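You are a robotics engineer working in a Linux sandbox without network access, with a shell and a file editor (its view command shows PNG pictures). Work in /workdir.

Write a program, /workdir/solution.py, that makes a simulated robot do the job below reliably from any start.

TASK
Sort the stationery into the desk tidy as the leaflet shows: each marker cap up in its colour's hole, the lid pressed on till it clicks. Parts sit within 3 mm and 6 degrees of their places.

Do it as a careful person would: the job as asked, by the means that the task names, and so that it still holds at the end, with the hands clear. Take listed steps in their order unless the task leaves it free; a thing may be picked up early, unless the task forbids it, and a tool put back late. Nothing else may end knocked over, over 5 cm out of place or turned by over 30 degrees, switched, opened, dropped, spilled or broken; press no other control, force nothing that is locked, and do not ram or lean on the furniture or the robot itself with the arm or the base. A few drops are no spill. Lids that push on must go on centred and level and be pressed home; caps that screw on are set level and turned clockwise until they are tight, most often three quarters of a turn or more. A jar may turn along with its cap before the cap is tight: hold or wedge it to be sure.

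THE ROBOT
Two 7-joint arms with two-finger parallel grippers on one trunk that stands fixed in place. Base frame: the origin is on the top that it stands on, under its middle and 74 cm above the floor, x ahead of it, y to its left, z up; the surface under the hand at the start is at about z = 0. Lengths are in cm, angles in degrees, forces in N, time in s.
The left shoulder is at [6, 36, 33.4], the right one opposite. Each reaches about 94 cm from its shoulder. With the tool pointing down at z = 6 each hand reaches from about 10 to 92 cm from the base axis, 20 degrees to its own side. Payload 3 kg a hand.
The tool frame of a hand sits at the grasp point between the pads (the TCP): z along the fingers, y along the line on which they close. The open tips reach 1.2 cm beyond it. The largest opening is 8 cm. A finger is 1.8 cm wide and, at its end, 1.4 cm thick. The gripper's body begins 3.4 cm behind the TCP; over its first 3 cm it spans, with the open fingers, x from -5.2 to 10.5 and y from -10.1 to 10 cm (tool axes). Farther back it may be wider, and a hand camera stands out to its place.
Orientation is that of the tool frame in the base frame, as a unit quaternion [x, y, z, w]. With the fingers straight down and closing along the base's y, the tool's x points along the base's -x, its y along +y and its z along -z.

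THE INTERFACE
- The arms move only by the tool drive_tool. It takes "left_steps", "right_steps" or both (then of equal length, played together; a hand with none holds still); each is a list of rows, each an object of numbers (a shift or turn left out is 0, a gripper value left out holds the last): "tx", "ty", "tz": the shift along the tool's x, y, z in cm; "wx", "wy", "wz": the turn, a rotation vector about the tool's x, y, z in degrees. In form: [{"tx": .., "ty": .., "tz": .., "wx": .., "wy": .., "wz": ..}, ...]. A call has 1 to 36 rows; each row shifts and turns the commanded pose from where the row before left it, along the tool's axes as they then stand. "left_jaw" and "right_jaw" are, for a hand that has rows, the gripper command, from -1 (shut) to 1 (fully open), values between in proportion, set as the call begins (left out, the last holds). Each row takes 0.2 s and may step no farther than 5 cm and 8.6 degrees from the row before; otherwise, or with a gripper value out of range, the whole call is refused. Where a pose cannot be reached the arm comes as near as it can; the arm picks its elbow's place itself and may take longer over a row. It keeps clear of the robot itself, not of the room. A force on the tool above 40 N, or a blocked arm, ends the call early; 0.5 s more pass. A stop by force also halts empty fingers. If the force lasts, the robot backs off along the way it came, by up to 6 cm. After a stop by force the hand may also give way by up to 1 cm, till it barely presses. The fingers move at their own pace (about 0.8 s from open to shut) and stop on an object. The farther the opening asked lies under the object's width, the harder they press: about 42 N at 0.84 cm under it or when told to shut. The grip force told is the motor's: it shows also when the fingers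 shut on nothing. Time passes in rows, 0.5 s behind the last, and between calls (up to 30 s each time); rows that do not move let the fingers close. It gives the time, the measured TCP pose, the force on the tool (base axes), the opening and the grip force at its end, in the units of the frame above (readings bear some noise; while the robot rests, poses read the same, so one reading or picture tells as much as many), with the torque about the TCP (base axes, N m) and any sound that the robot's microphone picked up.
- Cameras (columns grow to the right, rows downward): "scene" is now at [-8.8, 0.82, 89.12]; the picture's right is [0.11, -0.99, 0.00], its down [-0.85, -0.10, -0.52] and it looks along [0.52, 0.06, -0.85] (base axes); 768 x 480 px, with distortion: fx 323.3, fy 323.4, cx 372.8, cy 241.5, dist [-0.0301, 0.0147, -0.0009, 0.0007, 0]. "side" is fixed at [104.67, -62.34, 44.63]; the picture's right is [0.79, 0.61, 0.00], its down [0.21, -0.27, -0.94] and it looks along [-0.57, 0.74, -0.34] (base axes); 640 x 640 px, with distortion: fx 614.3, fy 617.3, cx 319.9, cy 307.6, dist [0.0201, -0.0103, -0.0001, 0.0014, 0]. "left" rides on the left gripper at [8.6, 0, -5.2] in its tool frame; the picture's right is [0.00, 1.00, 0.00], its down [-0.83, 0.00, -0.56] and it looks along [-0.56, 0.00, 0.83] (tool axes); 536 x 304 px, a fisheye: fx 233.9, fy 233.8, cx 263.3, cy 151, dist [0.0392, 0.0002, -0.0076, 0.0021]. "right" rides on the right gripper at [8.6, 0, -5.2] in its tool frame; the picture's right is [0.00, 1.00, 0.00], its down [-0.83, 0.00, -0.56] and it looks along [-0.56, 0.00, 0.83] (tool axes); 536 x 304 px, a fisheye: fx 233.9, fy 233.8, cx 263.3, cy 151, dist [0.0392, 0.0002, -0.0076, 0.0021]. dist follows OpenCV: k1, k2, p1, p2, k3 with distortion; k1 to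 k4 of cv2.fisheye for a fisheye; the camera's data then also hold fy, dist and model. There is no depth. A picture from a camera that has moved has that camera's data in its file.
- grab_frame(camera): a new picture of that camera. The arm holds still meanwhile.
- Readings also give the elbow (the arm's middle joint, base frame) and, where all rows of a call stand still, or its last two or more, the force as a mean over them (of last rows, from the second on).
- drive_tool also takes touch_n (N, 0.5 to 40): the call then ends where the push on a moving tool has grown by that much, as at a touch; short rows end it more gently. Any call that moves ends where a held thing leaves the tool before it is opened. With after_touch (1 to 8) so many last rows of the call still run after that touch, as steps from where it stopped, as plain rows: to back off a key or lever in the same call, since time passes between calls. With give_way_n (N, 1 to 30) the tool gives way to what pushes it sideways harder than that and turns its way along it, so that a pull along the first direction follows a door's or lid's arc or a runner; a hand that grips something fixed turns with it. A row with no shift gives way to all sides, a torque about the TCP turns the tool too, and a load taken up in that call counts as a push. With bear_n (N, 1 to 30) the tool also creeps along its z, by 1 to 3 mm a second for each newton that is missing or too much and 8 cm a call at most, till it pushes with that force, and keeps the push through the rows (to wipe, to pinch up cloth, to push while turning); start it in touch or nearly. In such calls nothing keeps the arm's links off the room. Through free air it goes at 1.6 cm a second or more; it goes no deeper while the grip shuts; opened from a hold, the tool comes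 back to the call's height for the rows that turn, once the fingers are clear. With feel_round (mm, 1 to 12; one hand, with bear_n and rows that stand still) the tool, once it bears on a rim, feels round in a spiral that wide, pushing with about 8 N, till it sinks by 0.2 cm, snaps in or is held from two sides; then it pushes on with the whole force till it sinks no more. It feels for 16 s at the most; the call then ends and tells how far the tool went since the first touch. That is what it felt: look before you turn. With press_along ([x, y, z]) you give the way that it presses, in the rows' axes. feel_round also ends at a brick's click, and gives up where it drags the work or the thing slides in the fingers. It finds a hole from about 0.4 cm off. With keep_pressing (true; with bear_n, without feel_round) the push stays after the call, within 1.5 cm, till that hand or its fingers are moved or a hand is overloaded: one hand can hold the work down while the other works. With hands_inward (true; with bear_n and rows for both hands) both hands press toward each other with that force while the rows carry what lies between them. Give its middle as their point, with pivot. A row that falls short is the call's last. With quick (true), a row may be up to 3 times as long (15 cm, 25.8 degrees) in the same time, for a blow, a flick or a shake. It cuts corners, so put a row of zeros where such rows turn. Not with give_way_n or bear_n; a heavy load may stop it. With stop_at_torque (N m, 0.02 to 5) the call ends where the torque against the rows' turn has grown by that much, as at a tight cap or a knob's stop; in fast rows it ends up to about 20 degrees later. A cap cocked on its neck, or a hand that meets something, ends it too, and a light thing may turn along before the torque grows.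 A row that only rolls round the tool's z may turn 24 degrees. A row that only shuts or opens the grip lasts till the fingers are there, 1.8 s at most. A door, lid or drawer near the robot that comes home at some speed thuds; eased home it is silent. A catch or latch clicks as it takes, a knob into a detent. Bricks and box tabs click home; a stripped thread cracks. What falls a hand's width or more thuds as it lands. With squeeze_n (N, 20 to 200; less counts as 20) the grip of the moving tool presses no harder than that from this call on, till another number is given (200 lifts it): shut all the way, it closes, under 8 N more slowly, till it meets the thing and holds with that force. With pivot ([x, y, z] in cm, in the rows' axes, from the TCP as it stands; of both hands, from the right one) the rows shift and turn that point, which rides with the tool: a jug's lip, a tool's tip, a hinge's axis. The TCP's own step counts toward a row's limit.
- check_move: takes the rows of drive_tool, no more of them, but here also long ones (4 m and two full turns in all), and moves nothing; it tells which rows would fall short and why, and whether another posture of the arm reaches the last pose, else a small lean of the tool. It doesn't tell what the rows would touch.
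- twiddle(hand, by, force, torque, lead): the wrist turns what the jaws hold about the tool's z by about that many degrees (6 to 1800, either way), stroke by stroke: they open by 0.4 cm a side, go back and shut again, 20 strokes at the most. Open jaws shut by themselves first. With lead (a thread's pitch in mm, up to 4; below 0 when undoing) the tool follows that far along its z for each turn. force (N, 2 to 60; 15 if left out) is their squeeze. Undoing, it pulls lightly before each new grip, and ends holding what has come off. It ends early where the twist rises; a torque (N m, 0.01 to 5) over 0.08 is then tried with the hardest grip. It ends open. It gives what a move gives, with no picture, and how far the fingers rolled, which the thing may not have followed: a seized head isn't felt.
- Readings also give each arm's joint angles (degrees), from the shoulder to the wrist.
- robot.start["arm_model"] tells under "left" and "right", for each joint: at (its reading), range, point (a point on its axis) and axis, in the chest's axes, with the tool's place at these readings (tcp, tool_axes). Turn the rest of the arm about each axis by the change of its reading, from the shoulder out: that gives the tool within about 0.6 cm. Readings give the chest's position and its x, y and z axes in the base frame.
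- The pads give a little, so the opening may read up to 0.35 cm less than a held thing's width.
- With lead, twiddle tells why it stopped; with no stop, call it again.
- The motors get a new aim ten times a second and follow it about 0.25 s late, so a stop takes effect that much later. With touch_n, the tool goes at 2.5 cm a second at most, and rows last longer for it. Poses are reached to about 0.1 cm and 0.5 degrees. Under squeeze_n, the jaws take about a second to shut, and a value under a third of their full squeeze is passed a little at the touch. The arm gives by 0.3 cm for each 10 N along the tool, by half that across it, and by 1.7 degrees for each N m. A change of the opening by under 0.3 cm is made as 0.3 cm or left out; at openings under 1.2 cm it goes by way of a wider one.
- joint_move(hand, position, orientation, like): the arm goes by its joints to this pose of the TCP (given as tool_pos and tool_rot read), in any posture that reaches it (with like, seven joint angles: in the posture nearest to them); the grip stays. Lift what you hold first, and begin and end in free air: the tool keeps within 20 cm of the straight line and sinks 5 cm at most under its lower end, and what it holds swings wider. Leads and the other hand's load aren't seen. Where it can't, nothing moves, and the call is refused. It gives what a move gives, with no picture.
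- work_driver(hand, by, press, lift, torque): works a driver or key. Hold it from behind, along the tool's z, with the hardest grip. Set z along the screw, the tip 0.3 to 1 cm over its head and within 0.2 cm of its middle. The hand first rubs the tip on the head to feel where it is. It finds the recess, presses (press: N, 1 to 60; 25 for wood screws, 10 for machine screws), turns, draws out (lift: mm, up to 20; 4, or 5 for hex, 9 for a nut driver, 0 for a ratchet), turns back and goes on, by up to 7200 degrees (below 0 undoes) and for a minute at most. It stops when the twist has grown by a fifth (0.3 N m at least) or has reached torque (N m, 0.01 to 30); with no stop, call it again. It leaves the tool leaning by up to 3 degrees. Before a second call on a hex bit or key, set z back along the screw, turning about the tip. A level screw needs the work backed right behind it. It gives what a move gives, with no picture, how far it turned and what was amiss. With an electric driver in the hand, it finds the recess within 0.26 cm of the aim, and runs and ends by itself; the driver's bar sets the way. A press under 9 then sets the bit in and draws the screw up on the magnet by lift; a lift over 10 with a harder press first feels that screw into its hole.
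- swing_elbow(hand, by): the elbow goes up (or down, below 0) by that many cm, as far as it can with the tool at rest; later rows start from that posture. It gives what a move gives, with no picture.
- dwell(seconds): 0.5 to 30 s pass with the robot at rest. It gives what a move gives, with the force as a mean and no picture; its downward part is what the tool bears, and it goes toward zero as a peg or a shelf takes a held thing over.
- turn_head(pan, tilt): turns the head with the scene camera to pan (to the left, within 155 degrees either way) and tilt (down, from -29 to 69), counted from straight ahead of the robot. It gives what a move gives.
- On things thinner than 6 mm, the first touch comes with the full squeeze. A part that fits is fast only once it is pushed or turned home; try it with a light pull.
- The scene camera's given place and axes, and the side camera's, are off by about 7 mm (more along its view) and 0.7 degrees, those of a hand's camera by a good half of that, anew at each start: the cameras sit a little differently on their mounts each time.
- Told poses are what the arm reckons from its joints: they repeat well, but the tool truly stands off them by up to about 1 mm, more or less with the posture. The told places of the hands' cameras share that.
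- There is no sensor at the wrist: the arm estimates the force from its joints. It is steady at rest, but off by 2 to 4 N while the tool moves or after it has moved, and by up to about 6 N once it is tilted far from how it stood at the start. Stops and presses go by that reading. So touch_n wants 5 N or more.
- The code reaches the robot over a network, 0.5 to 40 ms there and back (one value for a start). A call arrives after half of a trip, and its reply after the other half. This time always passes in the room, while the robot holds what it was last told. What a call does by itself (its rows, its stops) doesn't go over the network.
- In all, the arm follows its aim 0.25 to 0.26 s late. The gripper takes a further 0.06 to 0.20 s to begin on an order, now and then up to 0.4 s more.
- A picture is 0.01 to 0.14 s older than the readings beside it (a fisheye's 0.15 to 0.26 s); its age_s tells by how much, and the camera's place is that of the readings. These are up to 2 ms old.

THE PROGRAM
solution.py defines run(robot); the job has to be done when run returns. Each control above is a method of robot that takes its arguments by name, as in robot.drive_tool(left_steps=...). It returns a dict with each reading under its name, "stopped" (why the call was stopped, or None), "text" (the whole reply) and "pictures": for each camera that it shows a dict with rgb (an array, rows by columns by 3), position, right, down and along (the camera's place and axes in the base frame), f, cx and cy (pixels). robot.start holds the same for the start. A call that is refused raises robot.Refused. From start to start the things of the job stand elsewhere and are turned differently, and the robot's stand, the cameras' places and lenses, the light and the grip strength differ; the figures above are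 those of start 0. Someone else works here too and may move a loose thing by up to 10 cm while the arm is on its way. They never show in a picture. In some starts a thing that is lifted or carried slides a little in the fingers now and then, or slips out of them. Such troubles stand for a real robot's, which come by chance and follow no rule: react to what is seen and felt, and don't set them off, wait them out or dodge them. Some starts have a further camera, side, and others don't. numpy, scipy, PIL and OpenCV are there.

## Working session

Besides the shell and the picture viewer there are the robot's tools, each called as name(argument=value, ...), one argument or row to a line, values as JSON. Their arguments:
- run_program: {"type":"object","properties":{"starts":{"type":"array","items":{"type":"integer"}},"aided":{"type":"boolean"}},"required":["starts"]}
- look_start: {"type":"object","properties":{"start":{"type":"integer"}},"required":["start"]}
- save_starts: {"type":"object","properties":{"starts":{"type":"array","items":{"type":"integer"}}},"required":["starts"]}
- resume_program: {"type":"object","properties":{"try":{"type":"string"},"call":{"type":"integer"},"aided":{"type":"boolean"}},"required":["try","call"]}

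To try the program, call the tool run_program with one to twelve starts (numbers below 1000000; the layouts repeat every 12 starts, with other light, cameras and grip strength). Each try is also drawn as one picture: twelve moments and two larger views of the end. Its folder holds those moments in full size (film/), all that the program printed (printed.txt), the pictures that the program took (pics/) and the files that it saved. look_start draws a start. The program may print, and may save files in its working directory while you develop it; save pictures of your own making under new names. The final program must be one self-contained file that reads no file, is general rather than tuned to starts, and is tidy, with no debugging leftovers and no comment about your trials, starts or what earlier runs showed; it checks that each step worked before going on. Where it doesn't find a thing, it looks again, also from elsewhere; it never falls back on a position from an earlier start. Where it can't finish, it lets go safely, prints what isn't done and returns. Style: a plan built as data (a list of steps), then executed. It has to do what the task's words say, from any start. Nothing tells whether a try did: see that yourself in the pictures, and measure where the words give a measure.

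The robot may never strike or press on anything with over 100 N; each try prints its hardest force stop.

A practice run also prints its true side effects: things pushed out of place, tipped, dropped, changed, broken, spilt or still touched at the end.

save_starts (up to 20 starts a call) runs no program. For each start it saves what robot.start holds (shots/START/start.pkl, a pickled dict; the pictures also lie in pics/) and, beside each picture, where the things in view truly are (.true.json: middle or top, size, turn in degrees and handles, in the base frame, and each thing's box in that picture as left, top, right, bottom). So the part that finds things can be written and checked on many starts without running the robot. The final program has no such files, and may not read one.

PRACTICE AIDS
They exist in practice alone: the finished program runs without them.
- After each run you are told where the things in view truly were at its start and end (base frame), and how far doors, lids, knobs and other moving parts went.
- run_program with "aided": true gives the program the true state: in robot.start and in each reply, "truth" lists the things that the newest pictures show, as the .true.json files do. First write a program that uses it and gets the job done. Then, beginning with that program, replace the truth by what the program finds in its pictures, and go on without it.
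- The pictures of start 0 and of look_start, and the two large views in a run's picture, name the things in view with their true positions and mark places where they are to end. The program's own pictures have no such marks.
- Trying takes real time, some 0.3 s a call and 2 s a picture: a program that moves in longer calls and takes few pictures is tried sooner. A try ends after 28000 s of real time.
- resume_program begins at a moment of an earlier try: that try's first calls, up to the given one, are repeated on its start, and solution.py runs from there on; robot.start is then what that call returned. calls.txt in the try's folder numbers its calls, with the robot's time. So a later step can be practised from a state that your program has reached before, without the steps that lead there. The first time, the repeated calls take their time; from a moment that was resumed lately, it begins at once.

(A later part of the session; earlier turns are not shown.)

```bash
cd /workdir && cat src/25_vision.py
```

```text
# ---------------------------------------------------------------- pictures

BOARD, WALL = 0.9, 70.0
FLOORS = 0.0, BOARD, 1.9, 2.6  # the bench, the board, and the floors and tops of the low things on it
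BENCH, BEYOND = ((20, -45), (82, 68)), ((3, -60), (85, 68))
LANDMARKS = ("base", "case", "lid", "grid", "first memo block", "second memo block", "red marker", "green marker", "blue marker")
SURE, PLAIN, ENOUGH = 0.6, 0.8, 25  # the merits from which a fit is believed and is beyond doubt, and the count of edges
SHADE = (-0.07, 0.08, -0.24)
LOOKS = {  # middle and spread of log(red / green), log(blue / green) and log(brightness), taken against the wood
    "wood": ((0.03, -0.07, -0.1), (0.05, 0.07, 0.25)), "paper": ((-0.08, 0.2, 0.25), (0.05, 0.05, 0.2)),
    "brown": ((0.2, -0.2, -0.55), (0.08, 0.12, 0.25)),
    "frost": ((-0.2, 0.27, 0.24), (0.045, 0.04, 0.12)), "white": ((-0.16, 0.23, 0.45), (0.05, 0.04, 0.16)),
    "slate": ((-0.2, 0.28, -0.35), (0.05, 0.05, 0.25)), "soot": ((-0.15, 0.22, -1.6), (0.12, 0.16, 0.33)),
    "black": ((-0.15, 0.22, -1.15), (0.1, 0.12, 0.3)), "pink": ((0.3, 0.28, 0.1), (0.05, 0.04, 0.25)),
    "lime": ((-0.27, -0.37, -0.2), (0.05, 0.06, 0.25)), "red": ((0.75, 0.16, -0.3), (0.15, 0.07, 0.25)),
    "green": ((-0.8, -0.15, -0.35), (0.16, 0.1, 0.25)), "blue": ((-0.38, 0.88, -0.25), (0.1, 0.14, 0.25)),
}


class View:
    """One picture of a hand's camera. The camera stands at told @ hand.mount @ offset, with a known drift taken out of told."""

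    def __init__(self, picture, hand, drift=shift()):
        self.hand, self.tool, self.known_drift = hand, inverse(drift) @ hand.pose, drift
        axes = Rotation.from_matrix(np.transpose([picture["right"], picture["down"], picture["along"]]))
        self.told, self.offset = inverse(drift) @ frame(axes.as_matrix(), picture["position"]), np.eye(4)
        self.focal, self.centre = np.array([picture["f"], picture["fy"]]), np.array([picture["cx"], picture["cy"]])
        self.bend = np.r_[picture["dist"][3::-1], 1]
        image = cv2.GaussianBlur(np.asarray(picture["rgb"], np.float32), (0, 0), 0.6)
        height, width = image.shape[:2]
        self.field = cv2.circle(np.zeros((height, width), np.uint8), (width // 2, height // 2), int(0.47 * width), 1, -1)
        cv2.rectangle(self.field, (0, 0), (width - 1, height - 1), 0, 7)
        lens = inverse(self.tool) @ self.told @ hand.mount
        pixels = np.dstack(np.meshgrid(np.arange(1, width, 2), np.arange(1, height, 2)))
        parts = np.array([box(2.3, 10.3, (-10, -3.3)), *hand_boxes(hand.opening)[4:] + [[0], [0.15]]])
        covered = hidden(lens[:3, 3], apply(lens, 30 * self.rays(pixels.reshape(-1, 2))), parts).reshape(pixels.shape[:2])
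        self.open = self.field * cv2.resize(1 - covered.astype(np.uint8), (width, height), interpolation=cv2.INTER_NEAREST)
        red, green, blue = np.log(image + 8).transpose(2, 0, 1)
        self.tints = np.dstack([red - green, blue - green, (red + green + blue) / 3])
        warm, pale = self.tints[..., 0], self.tints[..., 1]
        woody = (warm > -0.1) & (warm < 0.4) & (pale < -0.1) & (pale > -0.8) & (green > 3.6)
        self.tints -= np.median(self.tints[woody], axis=0) if woody.sum() > 1000 else (0.15, -0.35, 4.7)
        self.image = image * 110 / np.median(image[woody] if woody.sum() > 1000 else image)

    @property
    def camera(self):
        return self.told @ self.hand.mount @ self.offset

    @property
    def drift(self):
        """Takes a pose in the room to the pose that the arm has to be told, near where it stood."""
        return self.known_drift @ self.told @ self.hand.mount @ inverse(self.camera)

    def nudge(self, twist):
        self.offset = self.offset @ from_twist(twist)

    def project(self, points):
        radius = np.hypot(points[..., 0], points[..., 1]) + 1e-9
        angle = np.minimum(np.arctan2(radius, points[..., 2]), 1.4)
        return points[..., :2] * (angle * np.polyval(self.bend, angle ** 2) / radius)[..., None] * self.focal + self.centre

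    def rays(self, pixels):
        flat, angles = (pixels - self.centre) / self.focal, np.linspace(0, 1.4, 50)
        angle = np.interp(np.linalg.norm(flat, axis=1), angles * np.polyval(self.bend, angles ** 2), angles)
        return np.c_[unit(flat) * np.sin(angle)[:, None], np.cos(angle)]

    def shows(self, pixels, shape=None):
        return sample(self.field if shape is FINGERS else self.open, pixels) > 0


def sample(image, pixels):
    if not pixels.size:
        return np.zeros(pixels.shape[:-1] + image.shape[2:])
    flat = pixels.reshape(len(pixels), -1, 2).astype(np.float32)
    values = cv2.remap(image, flat[..., 0], flat[..., 1], cv2.INTER_LINEAR, borderMode=cv2.BORDER_REPLICATE)
    return values.reshape(pixels.shape[:-1] + image.shape[2:])


def likeness(tints, colour):
    """How well tints fit a colour, in the light or in shade, from 0 to 1."""
    middle, scatter = np.array(LOOKS[colour], np.float32)
    off, shade = (tints - middle) / scatter, np.float32(SHADE) / scatter
    return np.exp(-np.maximum((off ** 2).sum(-1) - (off @ shade) ** 2 / (1 + shade @ shade) - 4, 0) / 8)


def facing_edges(shape, eye):
    """The edges of a shape that an eye (in the shape's frame) faces: points, ways, steps across both faces."""
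    point, way, one, across_one, other, across_other = (shape.edges[:, i:i + 3] for i in range(0, 18, 3))
    kind, radius = shape.edges[:, 18], shape.edges[:, 19:]
    ray = unit(eye - point)
    sees_one, sees_other = (ray * one).sum(1) > 0, (ray * other).sum(1) > 0
    keep = np.select([kind == CONVEX, kind == OUTLINE, kind >= SIDE], [sees_one | sees_other, sees_one != sees_other, True],
                     sees_one & sees_other)
    keep &= np.abs((ray * way).sum(1)) < 0.94
    aside = unit(np.cross(way, ray))
    out = np.cross(aside, way) * np.sqrt(np.maximum(1 - radius ** 2, 0)) + aside * radius
    band = (kind == BAND)[:, None]
    point = point + np.where(band, 0.84 * out, aside * radius)
    way = np.where(band, np.cross(way, out), way)
    plain = (sees_one & sees_other & (kind < SIDE))[:, None]
    return point[keep], way[keep], np.where(plain, [across_one, across_other], np.nan)[:, keep]


class Thing:
    """A thing in the room: it has a pose, or a grip (its pose in the tool frame) while a hand holds it."""

    def __init__(self, name, shape, hand=None, grip=None):
        self.name, self.shape, self.hand, self.grip = name, shape, hand, grip
        self.pose = self.parent = self.first_grip = self.origin = None

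    @property
    def middle(self):
        return apply(self.pose, self.shape.middle)

    @property
    def foot(self):
        return apply(self.pose, self.shape.hull)[:, 2].min()

    @property
    def stand(self):
        """Its pose without its place on the bench."""
        return shift(*-self.pose[:2, 3]) @ self.pose

    def like(self, pose):
        """Of the poses in which it looks as it does, the one that is turned most like the given one."""
        return min((self.pose @ spin for spin in self.shape.spins), key=lambda own: gap(own, pose)[1])

    def seen_from(self, view):
        if self.hand:
            tool = view.tool if self.hand is view.hand else self.hand.pose
            return inverse(view.told @ view.hand.mount) @ tool @ self.grip
        return inverse(view.camera) @ self.pose

    def pivot(self):
        """The frame in which it is nudged, seen from the thing: the tool's, or level through its middle."""
        return inverse(self.grip) if self.hand else inverse(self.pose) @ shift(*self.middle)

    def nudge(self, twist):
        if self.hand:
            self.grip = from_twist(twist) @ self.grip
        else:
            self.pose = shift(*self.middle) @ from_twist(twist) @ shift(*-self.middle) @ self.pose


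def spread(across, up, tilt, yaw):
    return np.r_[across, across, up, np.radians([tilt, tilt, yaw])]


MOUNT = spread(0.35, 0.35, 0.4, 0.4)
JITTER = spread(0.05, 0.05, 0.08, 0.08)
LEVEL = spread(0.35, 0.005, 0.05, 3)
FREE = spread(0.35, 0.25, 4, 3)
TUMBLED = spread(0.45, 0.5, 8, 5)


class Sight:
    """The edges of one thing in one picture, and how strong the picture's edges are to either side of each."""

    def __init__(self, view, thing, others, reach):
        self.view, self.thing, self.others = view, thing, others
        self.pose = thing.seen_from(view)
        point, way, across = facing_edges(thing.shape, inverse(self.pose)[:3, 3])
        pixel = view.project(apply(self.pose, point))
        along = unit(view.project(apply(self.pose, point + 0.05 * way)) - pixel)
        normal = along[:, ::-1] * (-1, 1)
        widths = ((view.project(apply(self.pose, point + across)) - pixel) * normal).sum(2)
        keep = self.in_sight(point) & ~(np.abs(widths) < 2.5).any(0)
        self.point, self.pixel, self.normal, along = point[keep], pixel[keep], normal[keep], along[keep]
        self.count = len(self.point)
        if self.count:
            seen = apply(self.pose, self.point)
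            self.slope = np.stack([((view.project(seen + 1e-3 * axis) - self.pixel) * self.normal).sum(1) / 1e-3
                                   for axis in np.eye(3)], 1)
            steps = np.arange(-reach - 1, reach + 1.1, 0.5)
            strip = (self.pixel[:, None, None] + steps[:, None, None] * self.normal[:, None, None]
                     + np.arange(-2, 3)[:, None] * along[:, None, None])
            profile = sample(view.image, strip).mean(2)
            self.steps, self.strength = steps[2:-2], np.linalg.norm(profile[:, 4:] - profile[:, :-4], axis=2) / 2

    def in_sight(self, points):
        seen = apply(self.pose, points)
        keep = self.view.shows(self.view.project(seen), self.thing.shape) & (np.linalg.norm(seen, axis=1) < 50)
        nearer = seen - 0.3 * unit(seen)
        for other in self.others:
            if keep.any() and (other is not self.thing or other.shape.hides_itself):
                back = inverse(other.seen_from(self.view))
                keep[keep] = ~hidden(back[:3, 3], apply(back, nearer[keep]), other.shape.boxes - [[0], [0.07]])
        return keep

    def lever(self, loose):
        """Pixels by which each edge moves for a twist of the thing, or else of the camera."""
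        pivot, sense = (self.thing.pivot(), 1) if loose is self.thing else (inverse(self.pose), -1)
        slope = sense * self.slope @ (self.pose @ pivot)[:3, :3]
        return np.c_[slope, np.cross(apply(inverse(pivot), self.point), slope)]

    def misses(self):
        """How far off the nearest edge of the picture lies for each, and how far that can be trusted."""
        before, at, after = self.strength[:, :-2], self.strength[:, 1:-1], self.strength[:, 2:]
        steps = self.steps[1:-1]
        merit = np.where((at >= before) & (at > after), np.minimum(at, 25) * np.exp(-1.4 * (steps / steps[-1]) ** 2), 0)
        best = np.arange(self.count), merit.argmax(1)
        miss = steps[best[1]] + 0.25 * (before - after)[best] / np.minimum((before - 2 * at + after)[best], -1e-6)
        trust = np.where(merit[best] > 0, np.clip((at[best] - 2) / 8, 0, 1), 0)
        return np.where(trust > 0, miss, 0), trust

    def colours(self):
        """The colour that each spot in sight should have, and how well it has it."""
        spots = self.thing.shape.spots
        facing = (unit(inverse(self.pose)[:3, 3] - spots[:, :3]) * spots[:, 3:6]).sum(1)
        spots = spots[self.in_sight(spots[:, :3]) & ((facing > 0.2) | (facing == 0))]
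        tints = sample(self.view.tints, self.view.project(apply(self.pose, spots[:, :3])))
        return [(spot[6], likeness(tint, COLOURS[int(spot[6])])) for tint, spot in zip(tints, spots)]


class Chart:
    """Pictures laid over each other on level planes, to find things from above."""

    CELL, LEVEL = 0.3, 0.6

    def __init__(self, views, low, high):
        self.views, self.layers = views, {}
        self.places = np.dstack(np.meshgrid(*(np.arange(a, b, self.CELL) for a, b in zip(low, high)), indexing="ij"))

    @classmethod
    def around(cls, views, point, reach=18):
        return cls(views, point[:2] - reach, point[:2] + reach)

    def layer(self, level, colour):
        """How well each place on a plane fits a colour or, with none, its edges by twice their angle."""
        if (level, colour) not in self.layers:
            points = np.dstack([self.places, np.full(self.places.shape[:2], level * self.LEVEL)])
            total, weights = 0, 0.1
            for view in self.views:
                seen = apply(inverse(view.camera), points)
                pixels = view.project(seen)
                weight = view.shows(pixels) * (30 / np.maximum(np.linalg.norm(seen, axis=2), 22)) ** 4
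                if colour:
                    value = likeness(sample(view.tints, pixels), colour)
                else:
                    along_x, along_y = np.gradient(sample(view.image, pixels), axis=(0, 1))
                    double = ((along_x + 1j * along_y) ** 2).sum(2)
                    value = double / (np.abs(double) + 30)
                total, weights = total + weight * value, weights + weight
            value = total / weights
            self.layers[level, colour] = [cv2.GaussianBlur(part.astype(np.float32), (0, 0), 0.9) for part in (value.real, value.imag)]
        return self.layers[level, colour]

    def candidates(self, shape, rest, count):
        """The likeliest poses of a shape that stands as given, at any place and heading."""
        point, way, _ = facing_edges(shape, apply(inverse(rest), [0, 0, 35]))
        point, way, normals = apply(rest, point), way @ rest[:3, :3].T, shape.spots[:, 3:6]
        spots = shape.spots[normals @ rest[2, :3] >= 0.45 * np.linalg.norm(normals, axis=1)]
        usable = np.flatnonzero((np.abs(way[:, 2]) < 0.9) & (point[:, 2] < rest[2, 3] + 10.5))
        if not len(usable):
            return []
        usable = usable[np.linspace(0, len(usable) - 1, 50).astype(int)]
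        reach = np.linalg.norm(point[:, :2], axis=1).max()
        border, size = int(reach / self.CELL) + 8, self.places.shape[:2]
        period = 360 / (shape.turns if lean(rest) < 1 else 1)
        yaws = np.linspace(0, period, int(period / min(10, 45 / reach)), endpoint=False)
        scores = np.zeros((len(yaws), size[0] + 2 * border, size[1] + 2 * border), np.float32)
        for score, yaw in zip(scores, yaws):
            def add(place, value, share):
                i, j = border - np.rint(place[:2] / self.CELL).astype(int)
                score[i:i + size[0], j:j + size[1]] += np.float32(share) * value

            spin = turn(Z, yaw)
            for place, (x, y, _) in zip(apply(spin, point[usable]), apply(spin, way[usable])):
                double = -complex(x, y) ** 2 / (x * x + y * y) / len(usable)
                for part, share in zip(self.layer(round(place[2] / self.LEVEL), None), (double.real, double.imag)):
                    add(place, part, share)
            for place, spot in zip(apply(spin @ rest, spots[:, :3]), spots):
< truncated lines 273-278 >
...) % period - period / 2) < 30
            scores[near, max(i - 7, 0):i + 8, max(j - 7, 0):j + 8] = -1
        return found


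class Room:
    """Where the things are, as far as the pictures have told."""

    def __init__(self):
        self.things = {name: Thing(name, shape) for name, shape in SHAPES.items()}

    def __getitem__(self, name):
        return self.things[name]

    def known(self):
        return [thing for thing in self.things.values() if thing.hand or thing.pose is not None]

    def riders(self, thing):
        """All that has been put into a thing."""
        return [rider for child in self.known() if child.parent is thing for rider in [child, *self.riders(child)]]

    def tidy(self):
        return [self["base"], *self.riders(self["base"])]

    @contextlib.contextmanager
    def as_one(self, thing):
        """Within this, a thing and its riders count as one piece; if that is lost, it is taken to stand as it stood."""
        shape, before = thing.shape, thing.pose
        places = {rider: inverse(before) @ rider.pose for rider in self.riders(thing)}
        thing.shape = shape.joined([(rider.shape, place) for rider, place in places.items()])
        for rider in places:
            rider.pose = None
        yield
        thing.shape, thing.pose = shape, before if thing.pose is None else thing.pose
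        for rider, place in places.items():
            rider.pose = thing.pose @ place

    def sights(self, views, things, reach):
        others = [thing for thing in self.known() if thing.name != "leaflet"]
        sights = [Sight(view, thing, others, reach) for view in views for thing in things if thing.hand in (None, view.hand)]
        return [sight for sight in sights if sight.count > 3]

    def support(self, thing, views):
        """The shares of a thing's edges and colours that the pictures bear out, and how many edges they show."""
        sights = self.sights(views, [thing], 3)
        if not sights:
            return 0.0, 0.0, 0
        miss, trust = np.hstack([sight.misses() for sight in sights])
        spots = np.reshape([spot for sight in sights for spot in sight.colours()], (-1, 2))
        colours = [(spots[spots[:, 0] == colour, 1].sum() + 0.6) / ((spots[:, 0] == colour).sum() + 1) for colour in set(spots[:, 0])]
        return np.mean(np.minimum(2 * trust, 1) / (1 + (miss / 1.2) ** 4)), min(colours, default=0.6), len(miss)

    def catch(self, loose, doubt, views, things):
        """Move a thing or a view to where most edges meet edges of the pictures, up to some two doubts away."""
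        sights = self.sights(views, things, 2)
        if not sights:
            return
        swing = np.linalg.norm(np.vstack([sight.lever(loose) for sight in sights]) * doubt, axis=1)
        sights = self.sights(views, things, np.clip(np.ceil(2.5 * np.percentile(swing, 80)), 4, 40))
        lever, steps = np.vstack([sight.lever(loose) for sight in sights]), sights[0].steps
        strength = np.vstack([sight.strength for sight in sights]).astype(np.float32)
        merit = np.maximum(strength - 0.7 * cv2.blur(strength, (15, 1)), 0)
        merit = cv2.GaussianBlur(merit / (merit + 4), (0, 0), sigmaX=1.5, sigmaY=1e-3)
        rows = np.arange(len(lever))[::1 + len(lever) // 400]
        dice = np.random.default_rng(0)
        tries = dice.normal(size=(3000, 6))
        for width in (0.3, 0.2, 0.12, 0.07, 0.04, 0.02):
            column = np.clip(np.rint(2 * ((tries * doubt) @ lever[rows].T - steps[0])), 0, len(steps) - 1).astype(int)
            score = merit[rows, column].mean(1) - 0.004 * (tries ** 2).sum(1)
            best = tries[np.argsort(-score)[:int(100 * width) + 1]]
            tries = np.vstack([best, np.repeat(best, 1200 // len(best), 0)])
            tries[len(best):] += width * dice.normal(size=tries[len(best):].shape)
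        loose.nudge(best[0] * doubt)

    def fit(self, doubts, views, things, reaches=(4, 3, 2)):
        """Fit things, views and cameras (each with how far it may be off) to the pictures' edges, by least squares."""
        columns = {loose: np.arange(6) + 6 * count for count, loose in enumerate(doubts)}
        stiffness = np.hstack(list(doubts.values())) ** -2
        total = np.hstack([to_twist(loose.offset) if loose in views else np.zeros(6) for loose in doubts])
        for reach in reaches:
            matrix, pull = np.diag(stiffness), -stiffness * total
            for sight in self.sights(views, things, reach):
                moving = [sight.thing, sight.view.hand] + ([] if sight.thing.hand else [sight.view])
                moving = [loose for loose in moving if loose in doubts]
                if moving:
                    miss, trust = sight.misses()
                    weight = 3 * trust / (1 + (4 * miss / reach) ** 2) / (1 + sight.count / 100)
                    lever = np.hstack([sight.lever(loose) for loose in moving])
                    where = np.hstack([columns[loose] for loose in moving])
                    matrix[np.ix_(where, where)] += lever.T @ (lever * weight[:, None])
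                    pull[where] += lever.T @ (weight * miss)
            step = np.linalg.solve(matrix, pull)
            total += step
            for loose, where in columns.items():
                loose.nudge(step[where])

    def calibrate(self, views, reaches):
        """Find how the cameras truly sit on the hands, from pictures of the open fingers and the known things."""
        mounts = {view.hand: MOUNT for view in views}
        doubts = {**mounts, **{thing: spread(0.6, 0.01, 0.05, 2) for thing in self.known()}, **{view: JITTER for view in views}}
        self.fit(doubts, views, self.known() + [hand.fingers for hand in mounts], reaches)

    def align(self, view, things, doubt, slack):
        """True the place of one picture's camera on things that stand still, if it shows enough of them."""
        if sum(sight.count for sight in self.sights([view], things, 2)) > ENOUGH:
            self.catch(view, doubt, [view], things)
            self.fit({view: slack}, [view], things)

    def taken(self, thing):
        """Whether a thing's middle lies where another thing is known to be."""
        for other in self.known():
            if other is not thing and not other.hand and other.name != "holder":
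                outline = other.shape.boxes if other.parent or other.name == "base" else np.array([[other.shape.middle, other.shape.half]])
                if box_distance(apply(inverse(other.pose), [thing.middle]), outline)[0] < 0.25:
                    return True
        return False

    def merit(self, thing, views):
        """How well the pictures bear out a thing's pose, from 0 to 1."""
        edges, colours, count = self.support(thing, views)
        return edges * min(1.0, colours / 0.6) * count / (count + 3)

    def upset(self, thing, views):
        """Whether the pictures show that a thing is no longer where it is taken to be."""
        edges, _, count = self.support(thing, views)
        return count > 30 and edges < SURE

    def refine(self, thing, views, doubt):
        """Fit a thing from near where it is taken to be. Tells the merit."""
        self.catch(thing, doubt, views, [thing])
        self.fit({thing: doubt}, views, [thing])
        return self.merit(thing, views)

    def trials(self, thing, chart, stands, doubt):
        """The best fits of a thing on a chart, as (rank, merit, pose): where it is taken to be, and where it seems to be."""
        guesses = sorted((guess for stand in stands for guess in chart.candidates(thing.shape, stand, 6)), key=lambda guess: -guess[0])
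        if thing.pose is not None:
            guesses.insert(0, (guesses[0][0] + 0.1, thing.pose))
        trials = []
        for likelihood, thing.pose in guesses:
            if len(trials) < min(3 + len(stands), 24) and not self.taken(thing):
                merit = self.refine(thing, chart.views, doubt)
                if doubt is TUMBLED:
                    merit = self.refine(thing, chart.views, FREE)
                if not self.taken(thing):
                    trials.append((merit + 0.5 * likelihood, merit, thing.pose))
        thing.pose = None
        return trials

    def search(self, thing, chart, stands, doubt):
        """Find a thing on a chart. Where it isn't found, its pose is None."""
        _, merit, pose = max(self.trials(thing, chart, stands, doubt), key=lambda trial: trial[0], default=(0, 0, None))
        thing.pose = pose if merit > SURE else None
        return merit > SURE

    def hunt(self, thing, chart):
        """Where a thing may be on a chart, at rest or however it may have fallen: poses with their shapes, best first."""
        usual, fallen, trials, sites = SHAPES[thing.name], FALLEN[thing.name], [], []
        ways = [(fallen, fallen.rests, FLOORS, FREE), (fallen, fallen.attitudes(), (BOARD, 2.3), TUMBLED)]
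        if usual.rests is not fallen.rests:
            ways.insert(0, (usual, usual.rests, FLOORS, FREE))
        for thing.shape, rests, floors, doubt in ways:
            stands = [shift(z=z) @ rest for rest in rests for z in floors] + ([] if thing.pose is None else [thing.stand])
            trials += [(rank - 0.08 * (doubt is TUMBLED), pose, thing.shape)
                       for rank, merit, pose in self.trials(thing, chart, stands, doubt) if merit > SURE]
        for _, pose, shape in sorted(trials, key=lambda trial: -trial[0]):
            if all(np.linalg.norm(apply(pose, shape.middle) - apply(site, shape.middle)) > 2 for site, _ in sites):
                sites.append((pose, shape))
        return sites[:3]

    def tell_apart(self, thing, views):
        """Of the poses in which a thing looks much the same, take the one that the pictures bear out best."""
        fits = [(0, thing.pose)]
        for thing.pose in [thing.pose @ twin for twin in thing.shape.twins if lean(thing.pose @ twin) < 135]:
            for doubt in (spread(0.5, 0.5, 2, 2), FREE):
                self.refine(thing, views, doubt)
            edges, colours, _ = self.support(thing, views)
            fits.append((edges + 0.5 * colours, thing.pose))
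        thing.pose = max(fits, key=lambda fit: fit[0])[1]

    def assign(self, things, chart, doubt, least):
        """Find several things that lie on the board, each at a site of its own, so that they fit best all told."""
        for thing in things:
            thing.pose = None
        sites, poses, ranks = [], {}, np.zeros((len(things), 4 * len(things)))
        for row, thing in enumerate(things):
            for rank, merit, pose in self.trials(thing, chart, [shift(z=BOARD) @ thing.shape.rests[0]], doubt):
                sites.append(apply(pose, thing.shape.middle)[:2])
                column = np.argmax(np.linalg.norm(sites - sites[-1], axis=1) < min(2.4, thing.shape.half[:2].min() + 1))
                if merit > least and rank > ranks[row, column]:
                    ranks[row, column], poses[row, column] = rank, pose
        for row, column in zip(*linear_sum_assignment(-ranks)):
            things[row].pose = poses.get((row, column))

    def rest(self, thing, views, floor=shift(z=BOARD), rests=None, favour=0.07):
        """Where a thing may as well be at rest on a floor as the way it was fitted, take it to be so. Tells the merit."""
        merit, fitted, shape = self.merit(thing, views), thing.pose, thing.shape
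        stands = ((inverse(floor) @ fitted @ spin @ inverse(rest), rest) for rest in rests or shape.rests for spin in shape.spins)
        stand, rest = min(stands, key=lambda pair: round(lean(pair[0]), 3))
        if lean(stand) < 14 and abs(stand[2, 3]) < 0.7:
            level = floor @ turn(Z, heading(stand)) @ rest
            thing.pose = shift(*(apply(fitted, shape.middle) - apply(level, shape.middle))[:2]) @ level
            if self.refine(thing, views, LEVEL) < merit - favour:
                thing.pose = fitted
        return self.merit(thing, views)

    def survey(self, above, aslant):
        """Find the things and true the cameras, from pictures of the whole bench."""
        views = above + aslant
        for hand in dict.fromkeys(view.hand for view in views):
            self.catch(hand, MOUNT * (1, 1, 1, 0, 0, 0), views, [hand.fingers])
        self.assign([self[name] for name in LANDMARKS], Chart(above, *BENCH), LEVEL, 0.3)
        self.calibrate(above, (8, 6, 4, 3))
        for view in aslant:
            self.align(view, self.known(), spread(0.5, 0.4, 0.3, 0.3), spread(3, 3, 1, 1))
        self.calibrate(views, (4, 4, 4, 3, 3, 2))
        self.assign([thing for thing in self.things.values() if len(thing.shape.edges)], Chart(views, *BENCH), FREE, SURE)
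        for thing in self.known():
            self.rest(thing, views)
        self.calibrate(views, (3, 2, 2))
        first, second = self["first divider"].pose, self["second divider"].pose
        if first is not None and second is not None:
            self["holder"].pose = shift(*(first + second)[:2, 3] / 2, BOARD) @ turn(Z, heading(first))

    def clearance(self, tool, opening, load=None, grip=None, skip=()):
        """The least distance from the gripper, with a load if given, to the things of the room."""
        bodies = [(tool, *hand_body(round(opening, 1)))]
        if load:
            bodies.append((tool @ grip, load.shape.boxes, load.shape.hull))
        least = 5.0
        for pose, boxes, hull in bodies:
            points = apply(pose, hull)
            least = min(least, WALL - points[:, 1].max())
            for thing in self.known():
                if not thing.hand and thing is not load and thing not in skip:
                    inside = apply(inverse(thing.pose), points)
                    near = (np.abs(inside - thing.shape.middle) < thing.shape.half + least + 1).all(1)
                    if near.any():
                        least = min(least, box_distance(inside[near], thing.shape.boxes).min(),
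                                    box_distance(apply(inverse(pose) @ thing.pose, thing.shape.hull), boxes).min())
        return least

    def distances(self, points, skip=None):
        """How far each point is from the nearest thing."""
        things = [thing for thing in self.known() if not thing.hand and thing is not skip]
        return np.min([WALL - points[:, 1], *(box_distance(apply(inverse(thing.pose), points), thing.shape.boxes) for thing in things)], 0)

    def elbow_room(self, points):
        """The least distance from the limbs of an arm to the board and the things."""
        return min(self.distances(points).min(), points[:, 2].min() - BOARD) - 6.5

    def way_out(self, thing):
        """The short shift that takes a thing farthest from what lies round it."""
        def freedom(way):
            distances = self.distances(apply(way @ thing.pose, thing.shape.hull), thing)
            return np.minimum(distances, 4).mean() + min(distances.min(), 0)

        return max((shift(*apply(turn(Z, yaw), 2.5 * X)) for yaw in range(0, 360, 30)), key=freedom)
```

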